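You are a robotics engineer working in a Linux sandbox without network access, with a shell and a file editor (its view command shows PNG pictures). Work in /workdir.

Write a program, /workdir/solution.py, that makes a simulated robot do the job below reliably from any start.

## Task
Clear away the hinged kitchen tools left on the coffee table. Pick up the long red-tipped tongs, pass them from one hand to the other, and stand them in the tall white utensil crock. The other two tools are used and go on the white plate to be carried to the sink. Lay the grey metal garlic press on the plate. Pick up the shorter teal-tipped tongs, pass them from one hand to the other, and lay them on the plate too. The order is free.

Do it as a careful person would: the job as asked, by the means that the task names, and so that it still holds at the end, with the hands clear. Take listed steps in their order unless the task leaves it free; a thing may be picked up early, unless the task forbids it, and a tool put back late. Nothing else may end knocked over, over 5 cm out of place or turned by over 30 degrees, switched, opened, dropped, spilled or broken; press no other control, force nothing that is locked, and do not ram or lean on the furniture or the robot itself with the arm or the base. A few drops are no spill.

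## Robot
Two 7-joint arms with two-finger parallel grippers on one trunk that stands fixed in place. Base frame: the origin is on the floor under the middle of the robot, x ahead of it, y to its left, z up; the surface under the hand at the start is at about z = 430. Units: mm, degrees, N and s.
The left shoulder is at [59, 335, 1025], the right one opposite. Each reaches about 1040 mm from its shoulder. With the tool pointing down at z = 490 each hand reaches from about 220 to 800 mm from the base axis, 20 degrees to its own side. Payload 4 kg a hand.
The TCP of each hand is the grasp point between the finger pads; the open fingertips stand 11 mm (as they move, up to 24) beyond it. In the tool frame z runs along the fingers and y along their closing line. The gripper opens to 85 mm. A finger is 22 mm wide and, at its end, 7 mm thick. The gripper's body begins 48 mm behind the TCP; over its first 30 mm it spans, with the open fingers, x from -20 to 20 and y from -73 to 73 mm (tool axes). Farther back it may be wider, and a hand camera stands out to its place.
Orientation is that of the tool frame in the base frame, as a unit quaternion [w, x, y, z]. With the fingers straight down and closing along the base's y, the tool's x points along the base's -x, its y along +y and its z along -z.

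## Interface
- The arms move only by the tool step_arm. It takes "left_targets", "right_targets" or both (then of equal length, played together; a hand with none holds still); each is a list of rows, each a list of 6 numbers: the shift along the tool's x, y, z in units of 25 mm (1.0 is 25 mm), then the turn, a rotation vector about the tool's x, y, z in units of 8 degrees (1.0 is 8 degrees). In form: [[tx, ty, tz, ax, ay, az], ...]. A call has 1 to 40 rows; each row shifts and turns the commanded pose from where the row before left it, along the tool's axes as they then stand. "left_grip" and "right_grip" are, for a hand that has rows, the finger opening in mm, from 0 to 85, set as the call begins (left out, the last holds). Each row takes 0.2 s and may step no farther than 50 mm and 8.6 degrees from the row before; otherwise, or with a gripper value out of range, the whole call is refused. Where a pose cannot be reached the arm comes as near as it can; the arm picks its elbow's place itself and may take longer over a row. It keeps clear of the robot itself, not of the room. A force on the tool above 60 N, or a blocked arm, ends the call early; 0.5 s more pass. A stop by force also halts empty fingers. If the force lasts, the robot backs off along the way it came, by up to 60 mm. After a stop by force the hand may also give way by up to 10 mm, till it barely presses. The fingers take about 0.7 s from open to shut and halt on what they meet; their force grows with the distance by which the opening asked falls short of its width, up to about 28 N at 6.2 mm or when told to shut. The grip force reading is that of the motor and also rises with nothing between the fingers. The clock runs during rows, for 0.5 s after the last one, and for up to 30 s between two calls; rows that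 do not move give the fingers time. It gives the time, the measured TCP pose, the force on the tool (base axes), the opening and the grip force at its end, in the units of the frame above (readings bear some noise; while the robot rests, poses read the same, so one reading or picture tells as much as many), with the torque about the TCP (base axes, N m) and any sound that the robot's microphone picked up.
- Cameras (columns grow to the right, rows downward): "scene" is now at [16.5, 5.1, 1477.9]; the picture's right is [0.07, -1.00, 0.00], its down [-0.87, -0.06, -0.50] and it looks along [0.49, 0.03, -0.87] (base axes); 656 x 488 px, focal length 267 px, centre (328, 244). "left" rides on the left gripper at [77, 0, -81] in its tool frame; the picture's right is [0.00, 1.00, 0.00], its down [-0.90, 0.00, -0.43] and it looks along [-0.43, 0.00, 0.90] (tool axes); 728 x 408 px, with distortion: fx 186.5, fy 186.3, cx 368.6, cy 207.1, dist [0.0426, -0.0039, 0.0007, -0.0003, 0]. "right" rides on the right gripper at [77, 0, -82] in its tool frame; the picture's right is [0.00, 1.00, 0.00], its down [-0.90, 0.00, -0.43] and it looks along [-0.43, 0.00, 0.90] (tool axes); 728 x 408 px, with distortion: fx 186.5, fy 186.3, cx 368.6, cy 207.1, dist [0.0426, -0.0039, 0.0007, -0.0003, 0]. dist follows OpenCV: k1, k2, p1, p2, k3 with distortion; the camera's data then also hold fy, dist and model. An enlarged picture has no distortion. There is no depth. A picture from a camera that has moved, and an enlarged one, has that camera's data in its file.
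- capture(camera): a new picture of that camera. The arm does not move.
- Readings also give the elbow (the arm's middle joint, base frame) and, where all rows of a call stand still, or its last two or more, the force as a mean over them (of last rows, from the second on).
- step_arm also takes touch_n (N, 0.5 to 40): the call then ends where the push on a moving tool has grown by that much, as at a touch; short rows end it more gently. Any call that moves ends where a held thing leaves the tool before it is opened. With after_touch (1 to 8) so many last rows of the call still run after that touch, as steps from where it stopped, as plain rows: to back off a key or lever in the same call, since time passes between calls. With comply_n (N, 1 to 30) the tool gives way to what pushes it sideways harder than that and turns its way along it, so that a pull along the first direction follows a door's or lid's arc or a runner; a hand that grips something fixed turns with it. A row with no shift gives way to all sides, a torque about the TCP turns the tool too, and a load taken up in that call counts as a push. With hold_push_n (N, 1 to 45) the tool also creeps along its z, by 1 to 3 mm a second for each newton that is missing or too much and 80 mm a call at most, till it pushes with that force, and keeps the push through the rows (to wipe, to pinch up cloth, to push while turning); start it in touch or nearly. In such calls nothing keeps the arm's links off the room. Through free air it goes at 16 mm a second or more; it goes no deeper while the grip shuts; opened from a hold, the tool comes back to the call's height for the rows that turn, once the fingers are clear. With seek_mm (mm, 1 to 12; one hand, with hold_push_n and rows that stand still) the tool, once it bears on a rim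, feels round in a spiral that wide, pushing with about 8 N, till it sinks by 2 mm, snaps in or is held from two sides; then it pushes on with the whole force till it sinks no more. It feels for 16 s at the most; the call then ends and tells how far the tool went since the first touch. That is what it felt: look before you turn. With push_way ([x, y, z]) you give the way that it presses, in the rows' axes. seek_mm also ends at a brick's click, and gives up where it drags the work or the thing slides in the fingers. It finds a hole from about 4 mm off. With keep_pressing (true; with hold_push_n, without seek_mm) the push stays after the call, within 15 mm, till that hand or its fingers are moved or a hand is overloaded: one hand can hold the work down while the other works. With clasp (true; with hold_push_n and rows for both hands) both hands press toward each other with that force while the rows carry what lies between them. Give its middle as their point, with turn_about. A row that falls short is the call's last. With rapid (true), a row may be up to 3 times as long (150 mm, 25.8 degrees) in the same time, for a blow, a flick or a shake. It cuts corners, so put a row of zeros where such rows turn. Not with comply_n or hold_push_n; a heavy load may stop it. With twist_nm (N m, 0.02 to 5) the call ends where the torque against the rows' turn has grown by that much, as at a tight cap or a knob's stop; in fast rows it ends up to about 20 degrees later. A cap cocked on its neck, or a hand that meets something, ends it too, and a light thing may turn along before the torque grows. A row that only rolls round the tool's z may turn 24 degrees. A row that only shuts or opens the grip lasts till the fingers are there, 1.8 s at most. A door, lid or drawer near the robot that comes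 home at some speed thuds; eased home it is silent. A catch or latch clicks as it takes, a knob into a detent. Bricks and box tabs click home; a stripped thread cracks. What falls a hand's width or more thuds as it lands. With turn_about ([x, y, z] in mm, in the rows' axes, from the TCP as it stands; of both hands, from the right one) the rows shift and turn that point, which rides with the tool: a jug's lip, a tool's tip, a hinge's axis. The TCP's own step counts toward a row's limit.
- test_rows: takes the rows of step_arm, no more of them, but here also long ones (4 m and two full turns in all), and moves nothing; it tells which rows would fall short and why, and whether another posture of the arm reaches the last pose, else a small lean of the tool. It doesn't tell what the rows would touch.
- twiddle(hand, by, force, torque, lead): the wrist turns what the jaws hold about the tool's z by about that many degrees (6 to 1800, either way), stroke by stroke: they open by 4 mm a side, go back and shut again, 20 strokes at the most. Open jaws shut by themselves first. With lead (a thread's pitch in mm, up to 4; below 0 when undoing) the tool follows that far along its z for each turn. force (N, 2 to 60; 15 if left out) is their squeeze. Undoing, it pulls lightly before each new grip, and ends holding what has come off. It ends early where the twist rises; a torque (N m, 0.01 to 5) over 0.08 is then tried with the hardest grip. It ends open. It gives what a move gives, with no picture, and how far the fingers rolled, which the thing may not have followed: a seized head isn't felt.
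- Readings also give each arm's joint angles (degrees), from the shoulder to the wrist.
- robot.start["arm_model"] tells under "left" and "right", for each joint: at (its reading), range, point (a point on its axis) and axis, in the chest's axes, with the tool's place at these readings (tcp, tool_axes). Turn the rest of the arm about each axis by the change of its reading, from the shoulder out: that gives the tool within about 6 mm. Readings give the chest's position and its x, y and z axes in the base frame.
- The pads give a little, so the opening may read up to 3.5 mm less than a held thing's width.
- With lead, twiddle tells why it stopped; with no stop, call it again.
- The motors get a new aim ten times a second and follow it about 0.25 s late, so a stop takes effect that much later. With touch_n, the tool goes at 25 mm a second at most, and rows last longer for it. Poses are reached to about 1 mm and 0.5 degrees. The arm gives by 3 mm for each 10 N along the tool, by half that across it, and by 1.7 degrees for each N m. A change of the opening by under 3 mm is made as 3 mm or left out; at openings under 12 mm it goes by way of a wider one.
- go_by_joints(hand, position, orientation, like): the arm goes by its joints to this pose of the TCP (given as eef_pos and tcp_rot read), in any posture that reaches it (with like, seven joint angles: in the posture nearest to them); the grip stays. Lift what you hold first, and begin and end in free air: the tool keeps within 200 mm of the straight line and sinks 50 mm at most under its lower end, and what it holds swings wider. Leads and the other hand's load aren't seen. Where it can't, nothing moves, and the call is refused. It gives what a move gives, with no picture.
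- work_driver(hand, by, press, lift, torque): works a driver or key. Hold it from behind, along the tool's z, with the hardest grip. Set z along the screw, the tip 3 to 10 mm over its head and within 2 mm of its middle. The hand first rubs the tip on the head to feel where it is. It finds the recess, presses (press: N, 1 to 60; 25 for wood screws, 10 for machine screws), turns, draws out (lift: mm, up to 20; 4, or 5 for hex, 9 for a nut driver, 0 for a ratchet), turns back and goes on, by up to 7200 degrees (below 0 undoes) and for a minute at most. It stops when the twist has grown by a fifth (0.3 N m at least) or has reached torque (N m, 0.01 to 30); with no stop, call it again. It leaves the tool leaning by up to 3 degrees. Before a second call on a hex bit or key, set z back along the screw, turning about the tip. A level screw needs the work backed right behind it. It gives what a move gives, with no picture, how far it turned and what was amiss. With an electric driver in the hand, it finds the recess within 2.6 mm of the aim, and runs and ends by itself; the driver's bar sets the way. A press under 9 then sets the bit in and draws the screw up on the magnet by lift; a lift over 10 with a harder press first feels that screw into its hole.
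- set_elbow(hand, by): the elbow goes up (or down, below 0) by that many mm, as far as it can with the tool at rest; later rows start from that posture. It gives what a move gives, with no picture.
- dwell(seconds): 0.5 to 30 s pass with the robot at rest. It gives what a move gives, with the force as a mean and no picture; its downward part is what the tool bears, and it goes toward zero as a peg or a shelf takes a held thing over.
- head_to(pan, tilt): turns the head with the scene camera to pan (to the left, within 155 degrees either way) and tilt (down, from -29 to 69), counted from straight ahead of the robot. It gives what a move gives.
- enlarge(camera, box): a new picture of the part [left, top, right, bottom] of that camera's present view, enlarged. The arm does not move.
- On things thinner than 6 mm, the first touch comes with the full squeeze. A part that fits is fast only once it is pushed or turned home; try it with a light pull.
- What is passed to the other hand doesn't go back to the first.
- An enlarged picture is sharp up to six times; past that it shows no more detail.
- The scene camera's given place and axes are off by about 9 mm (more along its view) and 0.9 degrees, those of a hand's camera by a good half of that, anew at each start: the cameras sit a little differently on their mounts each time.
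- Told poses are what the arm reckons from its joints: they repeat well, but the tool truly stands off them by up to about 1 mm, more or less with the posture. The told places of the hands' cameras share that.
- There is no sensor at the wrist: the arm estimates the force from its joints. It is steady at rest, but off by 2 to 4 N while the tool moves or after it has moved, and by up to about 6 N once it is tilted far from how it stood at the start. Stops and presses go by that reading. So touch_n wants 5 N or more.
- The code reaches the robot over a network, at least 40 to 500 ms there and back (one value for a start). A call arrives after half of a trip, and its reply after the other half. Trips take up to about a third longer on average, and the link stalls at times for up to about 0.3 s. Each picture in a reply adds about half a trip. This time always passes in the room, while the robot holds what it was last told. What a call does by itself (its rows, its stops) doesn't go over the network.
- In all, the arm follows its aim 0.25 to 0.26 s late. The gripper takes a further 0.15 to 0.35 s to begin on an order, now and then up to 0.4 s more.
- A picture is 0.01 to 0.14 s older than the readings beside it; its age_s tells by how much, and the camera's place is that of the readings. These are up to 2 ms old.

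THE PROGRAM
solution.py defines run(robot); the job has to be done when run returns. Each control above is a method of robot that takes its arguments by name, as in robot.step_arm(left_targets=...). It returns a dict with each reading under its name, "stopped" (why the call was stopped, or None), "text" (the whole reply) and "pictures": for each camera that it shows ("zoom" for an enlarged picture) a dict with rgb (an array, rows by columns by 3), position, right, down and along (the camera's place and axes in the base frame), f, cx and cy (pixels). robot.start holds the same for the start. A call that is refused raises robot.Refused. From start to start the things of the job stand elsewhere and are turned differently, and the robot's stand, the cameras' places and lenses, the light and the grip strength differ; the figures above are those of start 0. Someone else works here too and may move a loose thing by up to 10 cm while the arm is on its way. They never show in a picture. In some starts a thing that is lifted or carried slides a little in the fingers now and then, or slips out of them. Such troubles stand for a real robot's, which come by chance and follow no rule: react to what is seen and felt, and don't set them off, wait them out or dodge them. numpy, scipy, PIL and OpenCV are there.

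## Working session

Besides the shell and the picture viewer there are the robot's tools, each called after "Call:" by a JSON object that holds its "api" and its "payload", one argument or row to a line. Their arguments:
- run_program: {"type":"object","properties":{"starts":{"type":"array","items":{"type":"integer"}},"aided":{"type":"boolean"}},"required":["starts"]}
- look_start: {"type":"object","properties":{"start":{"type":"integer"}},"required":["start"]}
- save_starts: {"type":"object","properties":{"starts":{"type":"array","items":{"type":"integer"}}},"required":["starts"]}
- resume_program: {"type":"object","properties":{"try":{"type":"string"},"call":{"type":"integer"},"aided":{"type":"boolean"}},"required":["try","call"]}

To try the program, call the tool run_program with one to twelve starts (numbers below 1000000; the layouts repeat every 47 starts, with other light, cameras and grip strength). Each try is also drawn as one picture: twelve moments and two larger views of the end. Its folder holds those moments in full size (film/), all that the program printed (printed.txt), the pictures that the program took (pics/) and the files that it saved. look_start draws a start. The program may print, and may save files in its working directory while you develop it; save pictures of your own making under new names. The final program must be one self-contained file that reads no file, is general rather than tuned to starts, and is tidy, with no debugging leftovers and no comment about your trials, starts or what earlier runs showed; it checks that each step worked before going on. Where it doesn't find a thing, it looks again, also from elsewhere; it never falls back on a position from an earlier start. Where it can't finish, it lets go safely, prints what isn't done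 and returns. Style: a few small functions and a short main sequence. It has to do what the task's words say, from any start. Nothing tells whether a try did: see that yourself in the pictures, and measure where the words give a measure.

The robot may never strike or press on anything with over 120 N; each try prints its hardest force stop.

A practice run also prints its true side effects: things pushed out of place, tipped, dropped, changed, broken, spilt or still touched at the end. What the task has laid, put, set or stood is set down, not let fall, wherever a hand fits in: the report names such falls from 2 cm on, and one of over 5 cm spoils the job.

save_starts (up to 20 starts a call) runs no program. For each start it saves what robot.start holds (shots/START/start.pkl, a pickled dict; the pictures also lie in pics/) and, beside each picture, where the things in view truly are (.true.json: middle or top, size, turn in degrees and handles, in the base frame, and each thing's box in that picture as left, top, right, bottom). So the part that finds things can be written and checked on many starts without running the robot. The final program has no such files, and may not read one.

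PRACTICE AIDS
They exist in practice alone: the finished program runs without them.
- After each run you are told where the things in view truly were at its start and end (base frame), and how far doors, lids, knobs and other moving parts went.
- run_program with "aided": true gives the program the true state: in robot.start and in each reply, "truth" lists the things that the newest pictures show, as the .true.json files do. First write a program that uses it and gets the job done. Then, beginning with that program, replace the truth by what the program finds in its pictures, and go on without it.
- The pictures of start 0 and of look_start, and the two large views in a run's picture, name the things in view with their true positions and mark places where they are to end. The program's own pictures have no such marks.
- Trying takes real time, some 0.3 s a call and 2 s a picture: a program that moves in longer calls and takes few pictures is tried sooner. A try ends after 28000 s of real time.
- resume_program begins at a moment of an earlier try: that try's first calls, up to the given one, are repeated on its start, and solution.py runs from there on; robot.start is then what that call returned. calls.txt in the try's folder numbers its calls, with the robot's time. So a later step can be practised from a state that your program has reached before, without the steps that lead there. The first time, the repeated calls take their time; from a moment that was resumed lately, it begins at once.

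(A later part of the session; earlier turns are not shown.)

View /workdir/runs/021_start318/film.png

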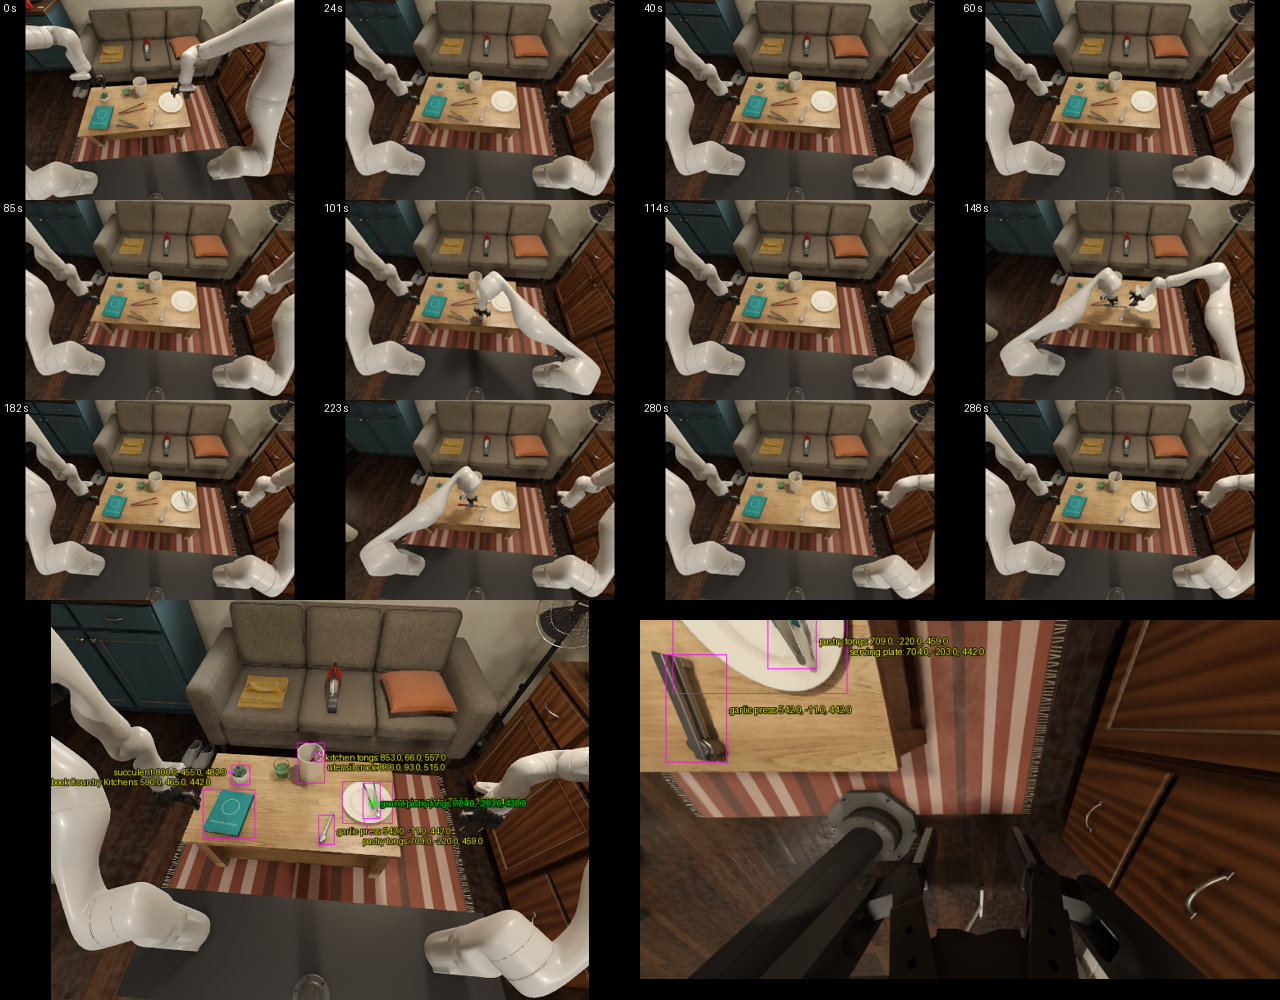

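View /workdir/runs/021_start342/film.png

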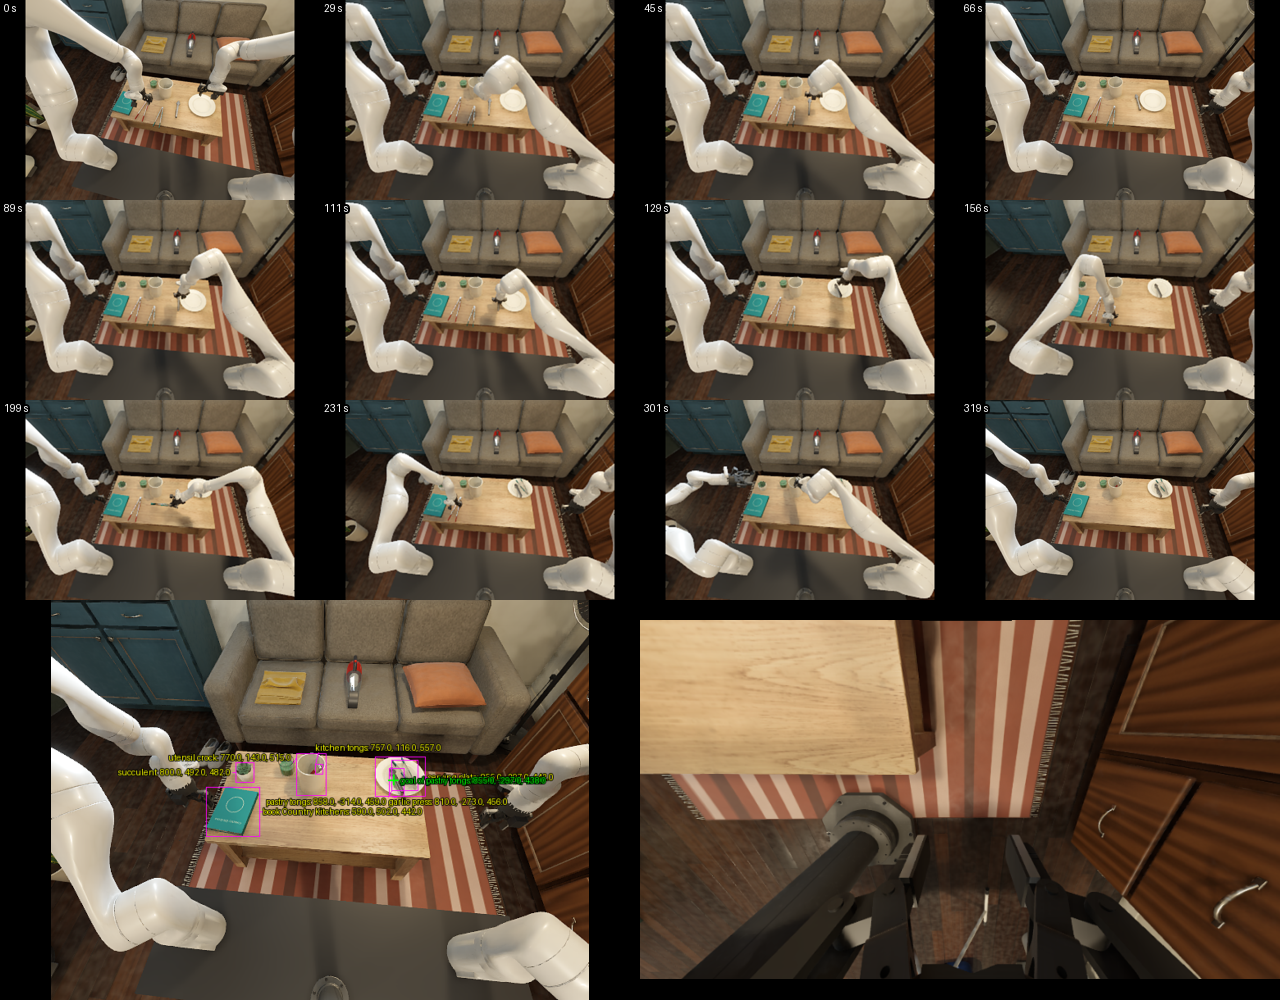

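```bash
cd /workdir && ls; ls src dev; wc -l src/*; cat src/a_*.py src/b_*.py
```

```text
__pycache__
dev
old
pics
runs
shots
solution.py
src
start0
dev:
base.py
build.sh
cal.pkl
cal.py
cal2.py
cal3.py
cl.py
col.py
common.py
cue.py
draw.py
drop.py
ed.py
ends.py
ends2.py
ev.py
fp.py
hooks.py
kin0.py
lay.py
lib.py
m.png
m1.png
margins.py
mont.py
o.py
pl.py
plancheck.py
press.pkl
presscue.py
round.pkl
se.pkl
show.py
stockeval.py
sum.sh
t.py
t2.py
tile.py
truth.py
wrap.py

src:
a_head.py
b_see.py
c_motion.py
d_look.py
e_job.py
  170 src/a_head.py
  173 src/b_see.py
  142 src/c_motion.py
   94 src/d_look.py
  302 src/e_job.py
  881 total
"""Clear the hinged kitchen tools off the coffee table.

The garlic press is laid on the plate. Each pair of tongs is picked up by one hand and passed to
the other, which lays the teal pair on the plate and stands the red pair in the crock.

Lengths are in mm, angles in degrees and poses are 4 x 4 matrices in the base frame. A tool's own
frame has its origin under the hinge, x along the tool and z up.
"""
from collections import Counter, namedtuple
from itertools import product

import cv2
import numpy as np
from numpy.linalg import inv, norm
from scipy.spatial import ConvexHull
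from scipy.spatial.transform import Rotation

TABLE = 430.0
SIDE = {"left": 1, "right": -1}
OTHER = {"left": "right", "right": "left"}
RED, TEAL, PRESS, PLATE, CROCK = "red tongs", "teal tongs", "garlic press", "plate", "crock"
LENGTH = {RED: 259, TEAL: 201, PRESS: 172}
HEIGHT = {RED: 18, TEAL: 18, PRESS: 31, PLATE: 24, CROCK: 170}
RADIUS = {PLATE: 125, CROCK: 66}
HOME = {PRESS: PLATE, TEAL: PLATE, RED: CROCK}
ABOVE_TABLE = {PRESS: 10, TEAL: 20, RED: 24}  # when lying on the plate
SPREAD = np.tan(np.radians(7))  # of each arm of the open tongs
FINGERTIP = 24.5  # beyond the TCP
REACH = 722  # from shoulder to wrist, with the elbow still a little bent
DOWN = np.diag([1.0, -1.0, -1.0, 1.0])


class Setback(Exception):
    """A step did not work; the table has to be looked at again."""


# ---------------------------------------------------------------- geometry

def frame(x=0, y=0, z=0, yaw=0, roll=0, pitch=0):
    pose = np.eye(4)
    pose[:3, :3] = Rotation.from_euler("ZXY", [yaw, roll, pitch], degrees=True).as_matrix()
    pose[:3, 3] = x, y, z
    return pose


def numbers(pose):
    """The arguments of frame() that give this pose."""
    return np.r_[pose[:3, 3], Rotation.from_matrix(pose[:3, :3]).as_euler("ZXY", degrees=True)]


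def raised(pose, by):
    return frame(z=by) @ pose


def placed(pose, points):
    """Points of a frame in base coordinates; further columns are kept."""
    points = np.array(points, float)
    points[:, :3] = points[:, :3] @ pose[:3, :3].T + pose[:3, 3]
    return points


def middle(name, pose):
    return pose @ frame(LENGTH.get(name, 0) / 2)


def apart(name, pose, other):
    """How far the ends of a thing at one pose are from its ends at another."""
    ends = [(0, 0, 0), (LENGTH.get(name, 0), 0, 0)]
    return norm(placed(pose, ends) - placed(other, ends), axis=1).max()


def wrap(angle):
    return (angle + 180) % 360 - 180


def shoulder(hand):
    return np.array([60.0, 332.0 * SIDE[hand], 1025.0])


def bearing(hand, pose):
    """The direction from a shoulder to a pose, seen from above."""
    x, y, _ = pose[:3, 3] - shoulder(hand)
    return np.degrees(np.arctan2(y, x))


def twist(hand, pose):
    """How far the hand is turned from the middle of its wrist's range."""
    return wrap(numbers(pose @ DOWN)[3] - bearing(hand, pose) + 15 * SIDE[hand])


def strain(hand, pose):
    """How awkward a hand pose is for the arm; infinite where it is out of reach."""
    stretch = norm(pose[:3, 3] - 309.5 * pose[:3, 2] - shoulder(hand))
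    if not 300 < stretch < REACH:
        return np.inf
    return max(0, (stretch - 690) / 7, (450 - stretch) / 35) ** 2 + max(0, abs(twist(hand, pose)) - 120) / 4


def hand_balls(opening):
    """Spheres (x, y, z, radius) that cover the hand, in its tool frame."""
    y = opening / 2
    finger = [(-6, y + 4, 19, 5), (6, y + 4, 19, 5), (0, y + 7, 2, 10), (0, y + 16, -25, 17),
              (0, 55, -65, 22), (55, 25, -155, 28)]
    body = [(0, 0, -70, 30), (0, 0, -120, 42), (0, 0, -180, 42), (0, 0, -240, 45),
            (0, 0, -310, 52), (-42, 0, -105, 27), (82, 0, -100, 22)]
    return np.array(finger + [(x, -y, z, r) for x, y, z, r in finger] + body, float)


def half_width(tool, along):
    return 8.0 + 0 * along if tool == PRESS else 7.5 + SPREAD * along


def tool_balls(tool, held=False):
    """Spheres that cover a tool in its own frame; held tongs are squeezed shut."""
    along = np.linspace(0, LENGTH[tool], 24)
    if tool == PRESS:
        return np.array([(x, 0, 16, 16 if 15 < x < 35 else 9) for x in along])
    if held:
        return np.array([(x, 0, 9, 10) for x in along])
    return np.array([(x, side * (half_width(tool, x) - 4), 9, 4) for x in along for side in (1, -1)])


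def posts(world, without=()):
    """What stands on the table, as upright cylinders (x, y, top, radius)."""
    rows = [world["clutter"]]
    for name in HEIGHT:
        if name in world and name not in without:
            shape = placed(world[name], tool_balls(name) if name in LENGTH else [(0, 0, 0, RADIUS[name])])
            shape[:, 2] = world[name][2, 3] + HEIGHT[name]
            rows.append(shape)
    return np.vstack(rows)


def gaps(balls, cylinders):
    """Sideways and upward distances from each sphere's centre to each cylinder."""
    aside = norm(balls[:, None, :2] - cylinders[:, :2], axis=2) - cylinders[:, 3]
    return aside, balls[:, 2:3] - cylinders[:, 2]


def clearance(balls, cylinders):
    aside, above = gaps(balls, cylinders)
    distance = np.hypot(np.maximum(aside, 0), np.maximum(above, 0))
    return np.min(distance - balls[:, 3:], initial=100)


def lift_to_clear(balls, cylinders, margin=30):
    """How far the spheres must rise to pass over the table and the cylinders near them."""
    aside, above = gaps(balls, cylinders)
    near = aside - balls[:, 3:] < margin + 5
    lowest = min(np.min((above - balls[:, 3:])[near], initial=margin),
                 np.min(balls[:, 2] - balls[:, 3]) - TABLE)
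    return max(0, margin - lowest)


def beyond_table(edges, points):
    """How far points are outside the table's edges; negative inside."""
    return np.max(points[..., :2] @ edges[:, :2].T + edges[:, 2], axis=-1)


def off_plate(world, tool):
    """How far from the plate's middle the tool's farthest point lies."""
    if PLATE not in world or tool not in world:
        return np.inf
    return norm(placed(world[tool], tool_balls(tool))[:, :2] - world[PLATE][:2, 3], axis=1).max()


def is_home(world, tool):
    if tool == RED:
        return RED in world and world[RED][2, 3] > TABLE + HEIGHT[CROCK]
    return off_plate(world, tool) < RADIUS[PLATE] + 22


# ---------------------------------------------------------------- finding things in pictures

CELL = 2.0  # of a picture laid flat on a plane
SLEEVE = {RED: 203, TEAL: 157}  # where the coloured tips begin
PAD = {RED: (52, 142), TEAL: (41, 111)}  # the coloured pads on the outside of the arms
SEEN_AT = {RED: 9, TEAL: 9, PRESS: 25, PLATE: 23, CROCK: 170}  # the height of the outline
AREA = frame(690, 100, TABLE), 360, 520  # the middle and half sizes of what is searched


def project(picture, points):
    offset = points - picture["position"]
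    depth = np.maximum(offset @ picture["along"], 1)
    x, y = offset @ picture["right"] / depth, offset @ picture["down"] / depth
    k1, k2 = picture.get("dist", (0, 0))[:2]
    square = np.minimum(x * x + y * y, 8)
    scale = picture["f"] * (1 + k1 * square + k2 * square ** 2)
    return np.stack([x * scale + picture["cx"], y * scale + picture["cy"]], axis=-1)


def cells(half_x, half_y):
    return np.meshgrid(*(CELL * np.arange(-(half // CELL), half // CELL + 1) for half in (half_x, half_y)))


def cell_places(plane, half_x, half_y):
    return np.dstack(cells(half_x, half_y)) @ plane[:3, :2].T + plane[:3, 3]


def flatten(picture, plane, half_x, half_y):
    """The picture laid on the x-y plane of a frame, and where that plane is in view."""
    pixels = project(picture, cell_places(plane, half_x, half_y)).astype(np.float32)
    in_view = cv2.remap(picture["clear"], pixels, None, cv2.INTER_NEAREST) > 0
    return cv2.remap(picture["rgb"], pixels, None, cv2.INTER_LINEAR, borderMode=cv2.BORDER_REPLICATE), in_view


def hide_fingers(picture, hand_pose, opening):
    """Mark a hand's own fingers as blind spots in its camera's picture."""
    for side in (1, -1):
        box = placed(hand_pose, list(product((-14, 14), side * (opening / 2 + np.array([-2, 15])), (-45, 14))))
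        cv2.fillConvexPoly(picture["clear"], cv2.convexHull(np.int32(project(picture, box))), 0)


def tones(rgb):
    """Redness, yellowness and brightness, as logarithms."""
    r, g, b = np.log(rgb.astype(np.float32) + 12).transpose(2, 0, 1)
    return r - g, g - b, (r + g + b) / 3


def cues(name, rgb):
    """Maps from 0 to 1 of what sets a thing apart from its surroundings."""
    if name in RADIUS:
        blue = np.log(rgb[..., 2].astype(np.float32) + 12)
        return [np.clip(0.5 + (blue - cv2.GaussianBlur(blue, (0, 0), 4)) / 0.12, 0, 1)]
    red, yellow, bright = tones(rgb)
    ground = tones(cv2.medianBlur(rgb, 35))
    redder, yellower, brighter = np.subtract((red, yellow, bright), ground)
    odd = np.clip(norm([redder, yellower, brighter / 2], axis=0) / 0.1 - 0.5, 0, 1)
    if name == PRESS:  # over light ground, its shiny top may show only by its edges
        steel = odd * np.clip(3 - 12 * np.hypot(red, yellow), 0, 1)
        filled = cv2.morphologyEx(steel, cv2.MORPH_CLOSE, cv2.getStructuringElement(cv2.MORPH_ELLIPSE, (7, 7)))
        return [np.where(ground[2] > np.percentile(ground[2], 80) - 0.4, filled, steel)]
    if name == RED:
        return [np.clip(np.minimum(redder - 0.1, red - yellow - 0.15) / 0.2, 0, 1), odd]
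    return [np.clip(np.minimum(-redder - 0.05, np.minimum(yellow, 0) - red) / 0.15, 0, 1), odd]


def top_view(name, x, y):
    """For each cue, where it must show and where it must not, around a thing's middle."""
    if name in RADIUS:
        out = np.hypot(x, y) - RADIUS[name]
        if name == PLATE:
            return [(abs(out + 5) < 3, abs(out - 5) < 3)]
        return [(abs(out + 2.5) < 2, abs(abs(out + 2.5) - 8) < 2)]
    beyond, along = abs(x) - LENGTH[name] / 2, x + LENGTH[name] / 2
    if name == PRESS:
        out = np.minimum(np.maximum(abs(y) - 7, beyond), np.hypot(along - 26, y) - 13)
        return [(out < 0, (abs(out - 15) < 3) | (abs(beyond - 7) < 5) & (abs(y) < 8))]
    aside = abs(abs(y) - half_width(name, along) + 3)
    arms, ends = (aside < 3) & (beyond < 0), (aside < 4) & (abs(beyond - 14) < 10)
    around = (abs(aside - 15) < 2) & (beyond < 0)
    tips = arms & (along > SLEEVE[name])
    return [(tips, (around | ends | arms & ~tips) & (along > PAD[name][1] + 10)), (arms, around | ends)]


def side_view(name, x, y):
    """Like top_view, for tongs seen from the side."""
    beyond, along = abs(x) - LENGTH[name] / 2, x + LENGTH[name] / 2
    arm, ends = (abs(y) < 7) & (beyond < 0), (abs(y) < 7) & (abs(beyond - 14) < 10)
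    around = (abs(abs(y) - 20) < 3) & (beyond < 0)
    colour = arm & ((along > SLEEVE[name]) | (along > PAD[name][0]) & (along < PAD[name][1]))
    return [(colour, around | ends | arm & ~colour), (arm, around | ends)]


def match(picture, name, view, plane, half_x, half_y, turns, weight=1):
    """The best fit of a view on a plane, within a range of its origin: (score, middle)."""
    size = RADIUS.get(name, LENGTH.get(name, 0) / 2) + 24
    x, y = cells(size, size)
    rgb, in_view = flatten(picture, plane, half_x + x.max(), half_y + x.max())
    seen = np.dstack([(cue - 0.5) * in_view for cue in cues(name, rgb)]).astype(np.float32)
    best = -np.inf, None
    for turn, scale in product(turns, (0.96, 1, 1.04) if name in RADIUS else [1]):
        c, s = scale * np.cos(np.radians(turn)), scale * np.sin(np.radians(turn))
        masks = view(name, c * x + s * y, c * y - s * x)
        weights = np.dstack([yes / yes.sum() - no / no.sum() for yes, no in masks]) / len(masks)
        scores = cv2.matchTemplate(seen, weights.astype(np.float32), cv2.TM_CCORR)
        _, score, _, spot = cv2.minMaxLoc(cv2.GaussianBlur(scores, (0, 0), 1) * weight)
        if score > best[0]:
            best = score, plane @ frame(*CELL * (spot - np.array(scores.shape[::-1]) // 2), yaw=turn)
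    return best


def find(picture, name, edges, around, half_x, half_y, turns=range(0, 360, 3)):
    """The best fit of a thing whose middle is near a level frame: (score, pose).

    The rug's pale stripes look much like the press, whose fit therefore counts less off the table.
    """
    plane = raised(around, SEEN_AT[name])
    beyond = beyond_table(edges, cell_places(plane, half_x, half_y))
    weight = np.clip(0.6 - beyond / 100, 0, 1) if name == PRESS else 1
    score, seen = match(picture, name, top_view, plane, half_x, half_y, turns if name in LENGTH else [0], weight)
    return score, seen @ frame(-LENGTH.get(name, 0) / 2, 0, -SEEN_AT[name])


def finger_outline(out):
    """Points along the free edges of the open fingers' pads, moved outward by out."""
    corners = np.array([(-10.5 - out, 43.5 - out, -22), (-9.5 - out, 43.5 - out, 11 + out), (9, 43.5 - out, 10 + out)])
    edges = np.linspace(corners[:2], corners[1:], 12).reshape(-1, 3)
    return np.vstack([edges, edges * (1, -1, 1)])


def find_mount(picture, hand_pose):
    """How far a hand camera is off its given place, from the dark pads over the light table."""
    red = np.log(picture["rgb"][..., 0].astype(np.float32) + 12)
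    light = np.clip((red - np.percentile(red, 80) + 0.9) / 0.5, 0, 1)

    def lightness(errors, out):
        points = placed(hand_pose, finger_outline(out)) - (errors @ hand_pose[:3, :3].T)[:, None]
        return cv2.remap(light, project(picture, points).astype(np.float32), None, cv2.INTER_LINEAR).mean(axis=1)

    error = np.zeros(3)
    for step, reach, out in ((3, 11, 2.1), (1, 4, 0.7), (0.4, 3, 0.6)):
        errors = error + step * np.array(list(product(range(-reach, reach + 1), repeat=3)))
        scores = lightness(errors, out) - lightness(errors, -out)
        error = errors[scores.argmax()]
    return scores.max(), error


def find_edges(picture):
    """The edges of the table top, which is the largest light patch, as lines (x, y, offset)."""
    rgb, in_view = flatten(picture, *AREA)
    bright = tones(cv2.medianBlur(rgb, 35))[2]
    light = (bright > np.percentile(bright[in_view], 70) - 0.33) & in_view
    labels = cv2.connectedComponents(cv2.morphologyEx(np.uint8(light), cv2.MORPH_OPEN, np.ones((31, 31))))[1]
    top = labels == np.bincount(labels[labels > 0], minlength=1).argmax()
    return ConvexHull(cv2.boxPoints(cv2.minAreaRect(np.float32(cell_places(*AREA)[top][:, :2])))).equations


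def find_clutter(picture, edges):
    """Green things that are wider than tongs, as cylinders: large ones lie flat, small ones stand."""
    area, half_x, half_y = AREA
    rows, places = [np.zeros((0, 4))], cell_places(*AREA)[..., :2]
    for height, flat in ((24, True), (55, False)):
        rgb, in_view = flatten(picture, raised(area, height), half_x, half_y)
        red = cv2.GaussianBlur(tones(rgb)[0], (0, 0), 2)
        green = (red < np.median(red[beyond_table(edges, places) < 0]) - 0.23) & in_view
        count, labels = cv2.connectedComponents(cv2.morphologyEx(np.uint8(green), cv2.MORPH_OPEN, np.ones((11, 11))))
        for patch in (labels == label for label in range(1, count)):
            if flat and patch.sum() * CELL ** 2 > 10000:
                rows += [(*place, TABLE + height, 9) for place in places[::7, ::7][patch[::7, ::7]]]
            elif not flat and patch.sum() * CELL ** 2 <= 10000:
                rows.append((*places[patch].mean(axis=0), TABLE + 100, 45))
    return np.vstack(rows)
```

```bash
cd /workdir && cat src/c_*.py src/d_*.py
```

```text
# ---------------------------------------------------------------- moving the arms

class Arms:
    """The robot with its newest readings, what it has seen and what each hand holds."""

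    def __init__(self, robot):
        self.robot = robot
        self.now = robot.start
        self.world = {"clutter": np.zeros((0, 4))}
        self.load = {"left": None, "right": None}  # (tool, its pose in the hand)
        self.passed_to = {}
        self.camera_error = {}  # of a hand's camera in the tool frame, of the head's in the base frame

    def pose(self, hand):
        w, x, y, z = self.now[hand + "_tcp_rot"]
        pose = frame(*self.now[hand + "_eef_pos"])
        pose[:3, :3] = Rotation.from_quat([x, y, z, w]).as_matrix()
        return pose

    def gap(self, hand):
        return self.now[hand + "_finger_gap"]

    def rows(self, hand, path, shift, turn):
        """Rows that lead through the poses of path, in steps no longer than shift and turn."""
        rows, last = [], self.pose(hand)
        for pose in path:
            step = inv(last) @ pose
            spin = Rotation.from_matrix(step[:3, :3]).as_rotvec(degrees=True)
            count = int(max(norm(step[:3, 3]) / shift, norm(spin) / turn)) + 1
            for i in range(count):
                turned = Rotation.from_rotvec(spin * i / count, degrees=True)
                rows.append([*turned.inv().apply(step[:3, 3]) / count / 25, *spin / count / 8])
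            last = pose
        return np.array(rows).tolist()

    def feasible(self, hand, path):
        rows = self.rows(hand, path[::-1][::len(path) // 32 + 1][::-1], 500, 90)
        return "fall short" not in self.robot.test_rows(**{hand + "_targets": rows})["text"]

    def step(self, hand, rows, **options):
        self.now = self.robot.step_arm(**{hand + "_targets": rows}, **options)
        self.check_loads()

    def check_loads(self):
        for hand, load in self.load.items():
            if load and self.gap(hand) < 2:
                self.load[hand] = None
                raise Setback(f"the {load[0]} slipped out of the {hand} hand")

    def follow(self, hand, path, shift=40, **options):
        """Go through the poses of path. With touch_n, tell whether something was touched."""
        rows = self.rows(hand, path, shift, 8.4)
        for first in range(0, len(rows), 40):
            self.step(hand, rows[first:first + 40], **options)
            if self.now["stopped"]:
                if "touch_n" in options:
                    return True
                raise Setback(f"the {hand} arm was stopped: {self.now['stopped']}")
        if norm(self.pose(hand)[:3, 3] - path[-1][:3, 3]) > 8:
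            raise Setback(f"the {hand} arm fell short")
        return False

    def grip(self, hand, opening):
        self.step(hand, [[0] * 6], **{hand + "_grip": float(opening)})

    def release(self, hand, opening):
        """Open a hand and draw it back along its fingers."""
        self.load[hand] = None
        self.grip(hand, opening)
        self.follow(hand, [raised(self.pose(hand) @ frame(z=-65), 15)], shift=20)

    def picture(self, camera, box=None):
        """A camera's picture, or an enlarged part of it, with the camera's place put right."""
        reply = self.robot.enlarge(camera=camera, box=box) if box else self.robot.capture(camera=camera)
        picture = dict(reply["pictures"]["zoom" if box else camera])
        mount = self.pose(camera) if camera in SIDE else np.eye(4)
        picture["position"] = picture["position"] + mount[:3, :3] @ self.camera_error.get(camera, np.zeros(3))
        picture["clear"] = np.ones(picture["rgb"].shape[:2], np.uint8)
        if camera in SIDE:
            hide_fingers(picture, mount, self.gap(camera))
        return picture

    def balls(self, hand):
        """Spheres that cover a hand and its load, even if that tips in the fingers, in the tool frame."""
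        balls = [hand_balls(self.gap(hand))]
        if self.load[hand]:
            tool, in_hand = self.load[hand]
            balls += [placed(frame(pitch=tip) @ in_hand, tool_balls(tool, held=True)) for tip in (-10, 0, 10)]
        return np.vstack(balls)

    def route(self, hand, goal, turns):
        """A way to goal that stays just above everything; turns are extra full turns of the hand."""
        start, end = numbers(self.pose(hand) @ DOWN), numbers(goal @ DOWN)
        turn = twist(hand, goal) - twist(hand, self.pose(hand))
        end[3] = start[3] + turn + wrap(end[3] - start[3] - turn) + 360 * turns
        count = int(max(norm((end - start)[:3]) / 30, norm((end - start)[3:]) / 7.5)) + 2
        line = [frame(*row) @ DOWN for row in np.linspace(start, end, count)]
        balls, cylinders = self.balls(hand), posts(self.world)
        lifts = np.array([lift_to_clear(placed(pose, balls), cylinders) for pose in line])
        steps = abs(np.arange(count)[:, None] - np.arange(count))
        lifts = np.max(lifts - 25 * np.maximum(steps - 1, 0), axis=1)
        return [raised(pose, lift) for pose, lift in zip(line, lifts)] + [goal]

    def try_route(self, hand, goal, then=(), **options):
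        """Go to goal by a way that leaves the poses in then in reach; tell whether there is one."""
        for turns in (0, 1, -1):
            path = self.route(hand, goal, turns)
            if len(path) < 60 and self.feasible(hand, path + list(then)):
                self.follow(hand, path, **options)
                return True
        return False

    def travel(self, hand, goal, then=(), **options):
        """Go to goal: directly, or from the resting pose, or else by the joints."""
        if not self.try_route(hand, goal, then, **options):
            self.park(hand)
            if not self.try_route(hand, goal, then, **options):
                self.swing(hand, goal)
                self.follow(hand, [goal], **options)

    def swing(self, hand, goal):
        """Go over goal by the joints, high above everything, ending in an easy posture."""
        def aloft(pose):
            balls = placed(pose, self.balls(hand))
            return raised(pose, max(0, TABLE + HEIGHT[CROCK] + 80 - np.min(balls[:, 2] - balls[:, 3])))

        self.follow(hand, [aloft(self.pose(hand))])
        x, y, z, w = Rotation.from_matrix(goal[:3, :3]).as_quat().tolist()
        self.now = self.robot.go_by_joints(hand=hand, position=aloft(goal)[:3, 3].tolist(),
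                                           orientation=[w, x, y, z], like=[-10, 60, -20, 90, 20, 30, 0])
        self.check_loads()

    def park(self, hand):
        """Rest a hand at its side in an easy posture; what it holds stays over the table."""
        x, y = (620, 250) if self.load[hand] else (450, 510)
        goal = frame(x, y * SIDE[hand], 720) @ DOWN
        there = np.abs(self.pose(hand) - goal).max() < 5 or self.try_route(hand, goal)
        joints = self.now[hand + "_joint angles"]
        if not (there and -60 < joints[2] < 15 and abs(joints[4]) < 90):
            self.swing(hand, goal)


# ---------------------------------------------------------------- looking

def calibrate(arms, hand):
    """Learn where a hand's camera really sits."""
    arms.camera_error[hand] = np.zeros(3)
    for y in (50, -40, 140):
        arms.travel(hand, frame(650, y, 700, pitch=-45) @ DOWN, **{hand + "_grip": 85})
        score, error = find_mount(arms.picture(hand), arms.pose(hand))
        if score > 0.75:
            arms.camera_error[hand] = error
            break
    arms.park(hand)


def zoom(arms, camera, around, half_x, half_y, height=60):
    """An enlarged picture of a box that stands on a level frame."""
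    whole = arms.picture(camera)
    pixels = project(whole, placed(around, list(product((-half_x, half_x), (-half_y, half_y), (0, height)))))
    size = np.array(whole["rgb"].shape[1::-1])
    first = np.clip(pixels.min(axis=0), 0, size - 40)
    return arms.picture(camera, [int(edge) for edge in (*first, *np.clip(pixels.max(axis=0), first + 40, size))])


def take_stock(arms, camera):
    """All things that one camera can find on the table, on the plate and in the crock."""
    table = zoom(arms, camera, *AREA)
    edges = find_edges(table)
    fits = {name: find(table, name, edges, *AREA) for name in HEIGHT}
    world = {name: pose for name, (score, pose) in fits.items() if score > (0.46 if name in LENGTH else 0.35)}
    plate, crock = fits[PLATE][1], fits[CROCK][1]
    close = zoom(arms, camera, plate, 150, 150)
    for tool in (PRESS, TEAL):
        score, pose = find(close, tool, edges, raised(plate, ABOVE_TABLE[tool]), 66, 66)
        if score > max(0.35, fits[tool][0] - 0.25):  # steel stands out less on the plate
            world[tool] = pose
    if RED not in world and CROCK in world:
        mouth = raised(crock, HEIGHT[CROCK])
        rgb, _ = flatten(zoom(arms, camera, mouth, 120, 120), mouth, 80, 80)
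        if cues(RED, rgb)[0].sum() * CELL ** 2 > 25:
            world[RED] = crock @ frame(z=LENGTH[RED], pitch=90)
    return {**world, "edges": edges, "clutter": find_clutter(table, edges)}


def survey(arms):
    """Look at the table with the head camera, and with the hands' cameras for what it misses."""
    for hand in SIDE:
        if hand not in arms.camera_error:
            calibrate(arms, hand)
    arms.world = take_stock(arms, "scene")
    for hand in SIDE:
        if not all(name in arms.world for name in HEIGHT):
            arms.travel(hand, frame(600, 180 * SIDE[hand], 830, pitch=-15) @ DOWN, **{hand + "_grip": 85})
            arms.world = {**take_stock(arms, hand), **arms.world}
            arms.park(hand)


def look_again(arms, name, picture):
    """Find a thing again in a hand camera's picture; return how far it is from its old place."""
    old = arms.world[name]
    score, new = find(picture, name, arms.world["edges"], middle(name, old), 140, 140, range(-44, 45, 2))
    if score < 0.32 or norm((middle(name, new) - middle(name, old))[:2, 3]) > 150:
        raise Setback(f"the {name} is not where it was")
    for tool in LENGTH:
        if name == PLATE and off_plate(arms.world, tool) < 2 * RADIUS[PLATE] - 80:
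            arms.world[tool] = new @ inv(old) @ arms.world[tool]
    arms.world[name] = new
    return apart(name, old, new)


def trust_hand_camera(arms, tool, old):
    """If a tool is nearly where the head camera put it, take the rest to be off by as much."""
    shift = (middle(tool, arms.world[tool]) - middle(tool, old))[:3, 3]
    error = arms.camera_error.get("scene", 0) + shift
    if apart(tool, frame(*shift) @ old, arms.world[tool]) < 10 and norm(error) < 45 and old[2, 3] < TABLE + 5:
        arms.camera_error["scene"] = error
        arms.world["clutter"][:, :2] += shift[:2]
        for name in HEIGHT.keys() & arms.world.keys() - {tool}:
            arms.world[name] = frame(*shift) @ arms.world[name]


def look_at_load(arms, hand, picture):
    """See from the side how held tongs sit in a hand; return by how much they have slid."""
    tool, in_hand = arms.load[hand]
    held = arms.pose(hand) @ in_hand
    facing = np.sign((picture["position"] - held[:3, 3]) @ held[:3, 1])
    face = frame(LENGTH[tool] / 2, 7 * facing, 9, roll=90)
    score, seen = match(picture, tool, side_view, held @ face, 60, 90, np.arange(-39, 40, 1.5))
    slid = inv(arms.pose(hand)) @ seen @ inv(face)
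    if score < 0.3 or abs(placed(inv(slid), [(0, 0, 12)])[0, 2] - 9) > 25:
        return 0
    arms.load[hand] = tool, slid
    return apart(tool, in_hand, slid)
```

```bash
cd /workdir && cat src/e_*.py
```

```text
# ---------------------------------------------------------------- choosing grips and places

Grip = namedtuple("Grip", "cost hand on_tool roll opening")  # on_tool: the hand in the tool's frame

TAKER_LEAN = -35
TAKER_AT = {RED: 31, TEAL: 28}  # on the bare steel between hinge and pads
GIVER_AT = {RED: (128, 150, 172), TEAL: (125, 140)}
ASIDE = {PRESS: (22, 30, 38), TEAL: (30, 38, 46, 54, 62)}  # from the plate's middle, best first
PLATE_HALF = {PRESS: "left", TEAL: "right"}  # where there is a choice
LEANS = (0, 15, -15, 30, -30)


def grip_pose(along, lean, backward=False, aside=0, sink=-2.5):
    """The hand in a tool's frame, its wrist leaning toward the tool's far end.

    The camera is on the side of the far end, or of the hinge if backward. The fingertips' lowest
    corner is sink below the tool's underside.
    """
    tips = frame(along, aside, 11 * abs(np.sin(np.radians(lean))) - sink, pitch=lean)
    return tips @ frame(z=FINGERTIP, yaw=180 * backward) @ DOWN


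def taker_grip(tool, lean=TAKER_LEAN):
    return grip_pose(TAKER_AT[tool], lean, backward=tool == RED, sink=12 if tool == RED else 4)


def one_arm(on_tool):
    return abs(on_tool[1, 3]) > 10


def rolled(lying, grip):
    """The hand at a lying tool, rolled about the tool's length so that it reaches farther."""
    pivot = frame(y=grip.on_tool[1, 3], z=2.5)
    rise = 16 * abs(np.sin(np.radians(grip.roll)))
    return raised(lying, rise) @ pivot @ frame(roll=grip.roll) @ inv(pivot) @ grip.on_tool


def grips(world, tool, hands, alongs, leans, rolls=(0,), sides=(False, True), arms=(0,)):
    """The grips that are in reach and clear of other things, best first.

    arms: 0 takes the whole tool between the fingers, 1 or -1 only one arm of the tongs.
    """
    found, others = [], posts(world, without=(tool, PLATE if off_plate(world, tool) < 230 else None))
    for hand, along, lean, roll, backward, arm in product(hands, alongs, leans, rolls, sides, arms):
        width = 6 if arm else 2 * half_width(tool, along + 11)
        on_tool = grip_pose(along, lean, backward, arm * (half_width(tool, along) - 4))
        for play in (24, 16):
            grip = Grip(0, hand, on_tool, roll, min(width + play, 85))
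            pose = rolled(world[tool], grip)
            cost = strain(hand, pose)
            if cost == np.inf:
                break
            room = clearance(placed(pose, hand_balls(grip.opening)), others)
            cost += abs(lean) / 5 + abs(roll) + abs(along - 0.47 * LENGTH[tool]) / 6 + (24 - play) / 2
            if room > 1:
                found.append(grip._replace(cost=cost + 3 * max(0, 14 - room)))
    return sorted(found, key=lambda grip: grip.cost)


def spots(world, tool, onto):
    """Poses for a tool, with their costs: to one side of the plate, or where both hands reach it."""
    back = -LENGTH[tool] / 2
    if onto == PLATE:
        plate = world[PLATE] @ frame(z=ABOVE_TABLE[tool], yaw=bearing("right", world[PLATE]))
        return [(abs(turn) / 5 + (aside - ASIDE[tool][0]) / 2 + 3 * (side != PLATE_HALF[tool]),
                 plate @ frame(yaw=turn) @ frame(y=SIDE[side] * aside, yaw=reverse) @ frame(back))
                for turn, reverse, side, aside in product(range(-90, 90, 10), (0, 180), SIDE, ASIDE[tool])]
    return [(abs(x - 600) / 10 + abs(y - 60) / 15 + abs(wrap(2 * yaw + 180)) / 30,
             frame(x, y, TABLE, yaw) @ frame(back))
            for x, y, yaw in product((560, 600, 640, 680), range(-120, 301, 60), range(0, 360, 30))
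            if beyond_table(world["edges"], np.array([x, y])) < -80]


def release_opening(tool, on_tool):
    along = placed(on_tool, [(0, 0, FINGERTIP)])[0, 0]
    return 20 if one_arm(on_tool) else min(85, 2 * half_width(tool, along + 15) + 12)


def best_spot(world, tool, hand, on_tool, onto):
    """The best spot on the plate or the table at which the hand can set a tool down: (cost, pose)."""
    best, others = (np.inf, None), posts(world, without=(tool, onto))
    balls = np.vstack([tool_balls(tool), placed(on_tool, hand_balls(release_opening(tool, on_tool)))])
    for cost, pose in sorted(spots(world, tool, onto), key=lambda spot: spot[0]):
        if cost < best[0] and (cost := cost + strain(hand, pose @ on_tool)) < best[0]:
            room = clearance(placed(pose, balls), others)
            cost += 2 * max(0, (8 if onto else 40) - room)
            if room > 0 and cost < best[0]:
                best = cost, pose
    return best


def crock_stance(world, hand, on_tool):
    """The red tongs' poses with their tips at the crock's mouth and on its bottom, or None."""
    best, others = (np.inf, None), posts(world, without=(RED,))
    for lean, turn, sense in product((14, 18, 22), range(-45, 46, 15), (0, 180)):
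        axis = world[CROCK] @ frame(yaw=bearing(hand, world[CROCK]) + turn)
        hanging = frame(pitch=90 - lean) @ frame(roll=sense) @ frame(-LENGTH[RED], z=-9)
        mouth, bottom = axis @ frame(-8, z=HEIGHT[CROCK]) @ hanging, axis @ frame(1.3 * lean, z=8) @ hanging
        at = bottom @ on_tool
        if at[2, 0] > 0 and clearance(placed(at, hand_balls(50)), others) > 5:
            cost = lean + abs(turn) / 5 + strain(hand, at) + strain(hand, raised(mouth, 45) @ on_tool)
            best = min(best, (cost, (mouth, bottom)), key=lambda option: option[0])
    return best[1]


def with_best_spot(world, tool, options, onto):
    """The grip that is best for both picking a tool up and setting it down, or None."""
    best = np.inf, None
    for grip in sorted(options, key=lambda grip: grip.cost)[:40]:
        if grip.cost < best[0]:
            cost = grip.cost + best_spot(world, tool, grip.hand, grip.on_tool, onto)[0]
            best = min(best, (cost, grip), key=lambda option: option[0])
    return best[1]


def grip_to_give(world, tool, hands):
    return next(iter(grips(world, tool, hands, GIVER_AT[tool], (0, 12, 24), sides=(False,))), None)


def grip_to_deliver(world, tool, hands):
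    if tool == RED:
        return next(iter(grips(world, RED, hands, [TAKER_AT[RED]], (-20, TAKER_LEAN), sides=(True,))), None)
    if tool == TEAL:
        return with_best_spot(world, TEAL, grips(world, TEAL, hands, (35, 70, 95), LEANS), PLATE)
    return with_best_spot(world, PRESS, grips(world, PRESS, hands, (64, 84, 106), LEANS, (0, 8, -8)), PLATE)


def grip_to_shift(world, tool, hands):
    """Any grip by which a tool can be moved to a better place on the table."""
    rolls = (0, 8, -8, 16, -16, 24, -24)
    if tool == PRESS:
        options = grips(world, tool, hands, range(55, 150, 20), LEANS, rolls)
    else:
        options = (grips(world, tool, hands, (35, 60), LEANS, rolls)
                   + grips(world, tool, hands, range(85, 160, 25), LEANS)
                   + grips(world, tool, hands, range(160, LENGTH[tool] - 10, 25), LEANS, rolls, arms=(1, -1)))
    return with_best_spot(world, tool, options, None)


def giver_for(world, tool):
    """The left hand gives, unless the tongs' place is out of the right hand's reach."""
    if tool == RED:
        return "left" if crock_stance(world, "right", taker_grip(RED)) else "right"
    return "left" if best_spot(world, TEAL, "right", taker_grip(TEAL), PLATE)[0] < np.inf else "right"


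def need(plan, what):
    if plan is None:
        raise Setback(f"no way to {what}")
    return plan


# ---------------------------------------------------------------- the steps

def approach(arms, tool, choose, hands):
    """Bring a hand to just above a tool, looking twice on the way; return the grip to use."""
    grip, surveyed = need(choose(arms.world, tool, hands), f"grip the {tool}"), arms.world[tool]
    hand, goal = grip.hand, rolled(surveyed, grip)
    arms.travel(hand, raised(goal, 130), then=[goal], **{hand + "_grip": 85})
    look_again(arms, tool, arms.picture(hand))
    trust_hand_camera(arms, tool, surveyed)
    for _ in range(3):
        grip = need(choose(arms.world, tool, [hand]), f"grip the {tool}")
        goal = rolled(arms.world[tool], grip)
        arms.travel(hand, raised(goal, 45), then=[goal], **{hand + "_grip": 85})
        if look_again(arms, tool, arms.picture(hand)) < 14:
            return grip
    raise Setback(f"the {tool} does not stay in place")


def pick(arms, tool, choose, hands):
    """Take a tool off the table with the grip that choose gives; return the hand."""
    grip = approach(arms, tool, choose, hands)
    hand, goal = grip.hand, rolled(arms.world[tool], grip)
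    arms.follow(hand, [raised(goal, 36)], shift=4, **{hand + "_grip": float(grip.opening)})
    arms.follow(hand, [goal], shift=4, touch_n=7)
    if arms.pose(hand)[2, 3] < goal[2, 3] + 8 or off_plate(arms.world, tool) < 230:
        arms.grip(hand, 0)
    if not (2 if one_arm(grip.on_tool) else 10) < arms.gap(hand) < min(34, grip.opening - 5):
        arms.release(hand, grip.opening)
        raise Setback(f"the grip on the {tool} failed")
    arms.load[hand] = tool, inv(grip.on_tool)
    del arms.world[tool]
    arms.follow(hand, [raised(goal, 45)], shift=15)
    return hand


def lay(arms, hand, onto=None):
    """Set the held tool down on the plate, or else on the table."""
    tool, in_hand = arms.load[hand]
    on_tool, sure = inv(in_hand), onto is None
    for _ in range(4):
        goal = need(best_spot(arms.world, tool, hand, on_tool, onto)[1], f"lay the {tool} down") @ on_tool
        arms.travel(hand, raised(goal, 24 if sure else 50), then=[goal])
        if sure:
            break
        sure = look_again(arms, onto, arms.picture(hand)) < 25
    if not arms.follow(hand, [raised(goal, -25)], shift=2.5, touch_n=6):
        raise Setback(f"the {tool} met nothing to lie on")
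    arms.world[tool] = arms.pose(hand) @ in_hand
    arms.release(hand, release_opening(tool, on_tool))


def pass_over(arms, giver):
    """Pass the held tongs to the other hand, which takes them near the hinge; return that hand."""
    tool, taker = arms.load[giver][0], OTHER[giver]
    meeting = frame(590, -30 * SIDE[giver], TABLE + 70, 90 * SIDE[giver])
    arms.travel(giver, meeting @ inv(arms.load[giver][1]))
    arms.travel(taker, meeting @ frame(-50, 220 * SIDE[giver], 30, pitch=-48) @ DOWN, **{taker + "_grip": 60})
    look_at_load(arms, giver, arms.picture(taker))
    given = inv(arms.load[giver][1])
    arms.follow(giver, [meeting @ given], shift=15)
    taken = taker_grip(tool, TAKER_LEAN + min(0, numbers(given @ DOWN)[5]))
    goal = meeting @ taken
    arms.park(taker)
    arms.travel(taker, goal @ frame(z=-90), then=[goal])
    arms.follow(taker, [goal @ frame(z=-45)])
    if not arms.follow(taker, [goal], shift=5, touch_n=8):
        arms.grip(taker, 0)
    if not 8 < arms.gap(taker) < 30:
        arms.release(taker, 60)
        raise Setback(f"the {taker} hand missed the {tool}")
    arms.load[taker] = tool, inv(taken)
    arms.release(giver, 70)
    arms.passed_to[tool] = taker
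    arms.park(giver)
    return taker


def watch_crock(arms, hand):
    """Look at the crock, and at the tongs that one hand holds over it, with the other hand."""
    watcher, heading = OTHER[hand], numbers(arms.pose(hand) @ DOWN)[3]
    views = [raised(arms.world[CROCK], 295) @ frame(yaw=heading - SIDE[watcher] * turn, pitch=-65)
             @ DOWN @ frame(-77, 0, -340) for turn in (65, 80, 50, 95, 110)]
    arms.travel(watcher, min(views, key=lambda view: strain(watcher, view)), **{watcher + "_grip": 85})
    picture = zoom(arms, watcher, raised(arms.world[CROCK], HEIGHT[CROCK]), 130, 130, 260)
    return max(look_again(arms, CROCK, picture), look_at_load(arms, hand, picture))


def stand(arms, hand):
    """Stand the held red tongs in the crock."""
    sure = False
    for _ in range(4):
        on_tool = inv(arms.load[hand][1])
        mouth, bottom = need(crock_stance(arms.world, hand, on_tool), "reach the crock")
        arms.travel(hand, raised(mouth, 45) @ on_tool, then=[bottom @ on_tool])
        if sure:
            break
        sure = watch_crock(arms, hand) < 30
    if arms.follow(hand, [raised(mouth, -25) @ on_tool, bottom @ frame(-35) @ on_tool], shift=5, touch_n=10):
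        raise Setback("the red tongs caught on the crock")
    if not arms.follow(hand, [bottom @ frame(35) @ on_tool], shift=2.5, touch_n=6):
        raise Setback("the red tongs did not reach the crock's bottom")
    arms.release(hand, 55)


def clear_away(arms, tool, stuck):
    """Take one tool to its place; if it lies awkwardly, only move it to a better spot."""
    to_pass = tool != PRESS and tool not in arms.passed_to
    hands = SIDE if tool == PRESS else [giver_for(arms.world, tool) if to_pass else arms.passed_to[tool]]
    choose = grip_to_give if to_pass else grip_to_deliver
    if stuck or choose(arms.world, tool, hands) is None:
        lay(arms, pick(arms, tool, grip_to_shift, hands))
        return
    hand = pick(arms, tool, choose, hands)
    if to_pass:
        hand = pass_over(arms, hand)
    if tool == RED:
        stand(arms, hand)
    else:
        lay(arms, hand, PLATE)


def free_hands(arms):
    """Put down whatever is still held, and take both hands away."""
    for hand in sorted(SIDE, key=lambda hand: arms.load[hand] is not None):
        if arms.load[hand]:
            lay(arms, hand)
        elif arms.gap(hand) < 19:
            arms.release(hand, 50)
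        arms.park(hand)


def run(robot):
    arms, tries, undone = Arms(robot), Counter(), list(HOME)
    robot.head_to(pan=5, tilt=57)
    for _ in range(40):
        try:
            free_hands(arms)
            survey(arms)
            undone = [tool for tool in HOME if not is_home(arms.world, tool)]
            doable = [tool for tool in undone if {tool, HOME[tool]} <= arms.world.keys() and tries[tool] < 9]
            if not doable:
                break
            tool = min(doable, key=lambda tool: tries[tool] // 3)
            tries[tool] += 1
            clear_away(arms, tool, stuck=tries[tool] % 4 == 0)
        except (Setback, robot.Refused) as setback:
            print(setback)
    print("Not done: " + ", ".join(undone) if undone else "All three tools are cleared away.")
```

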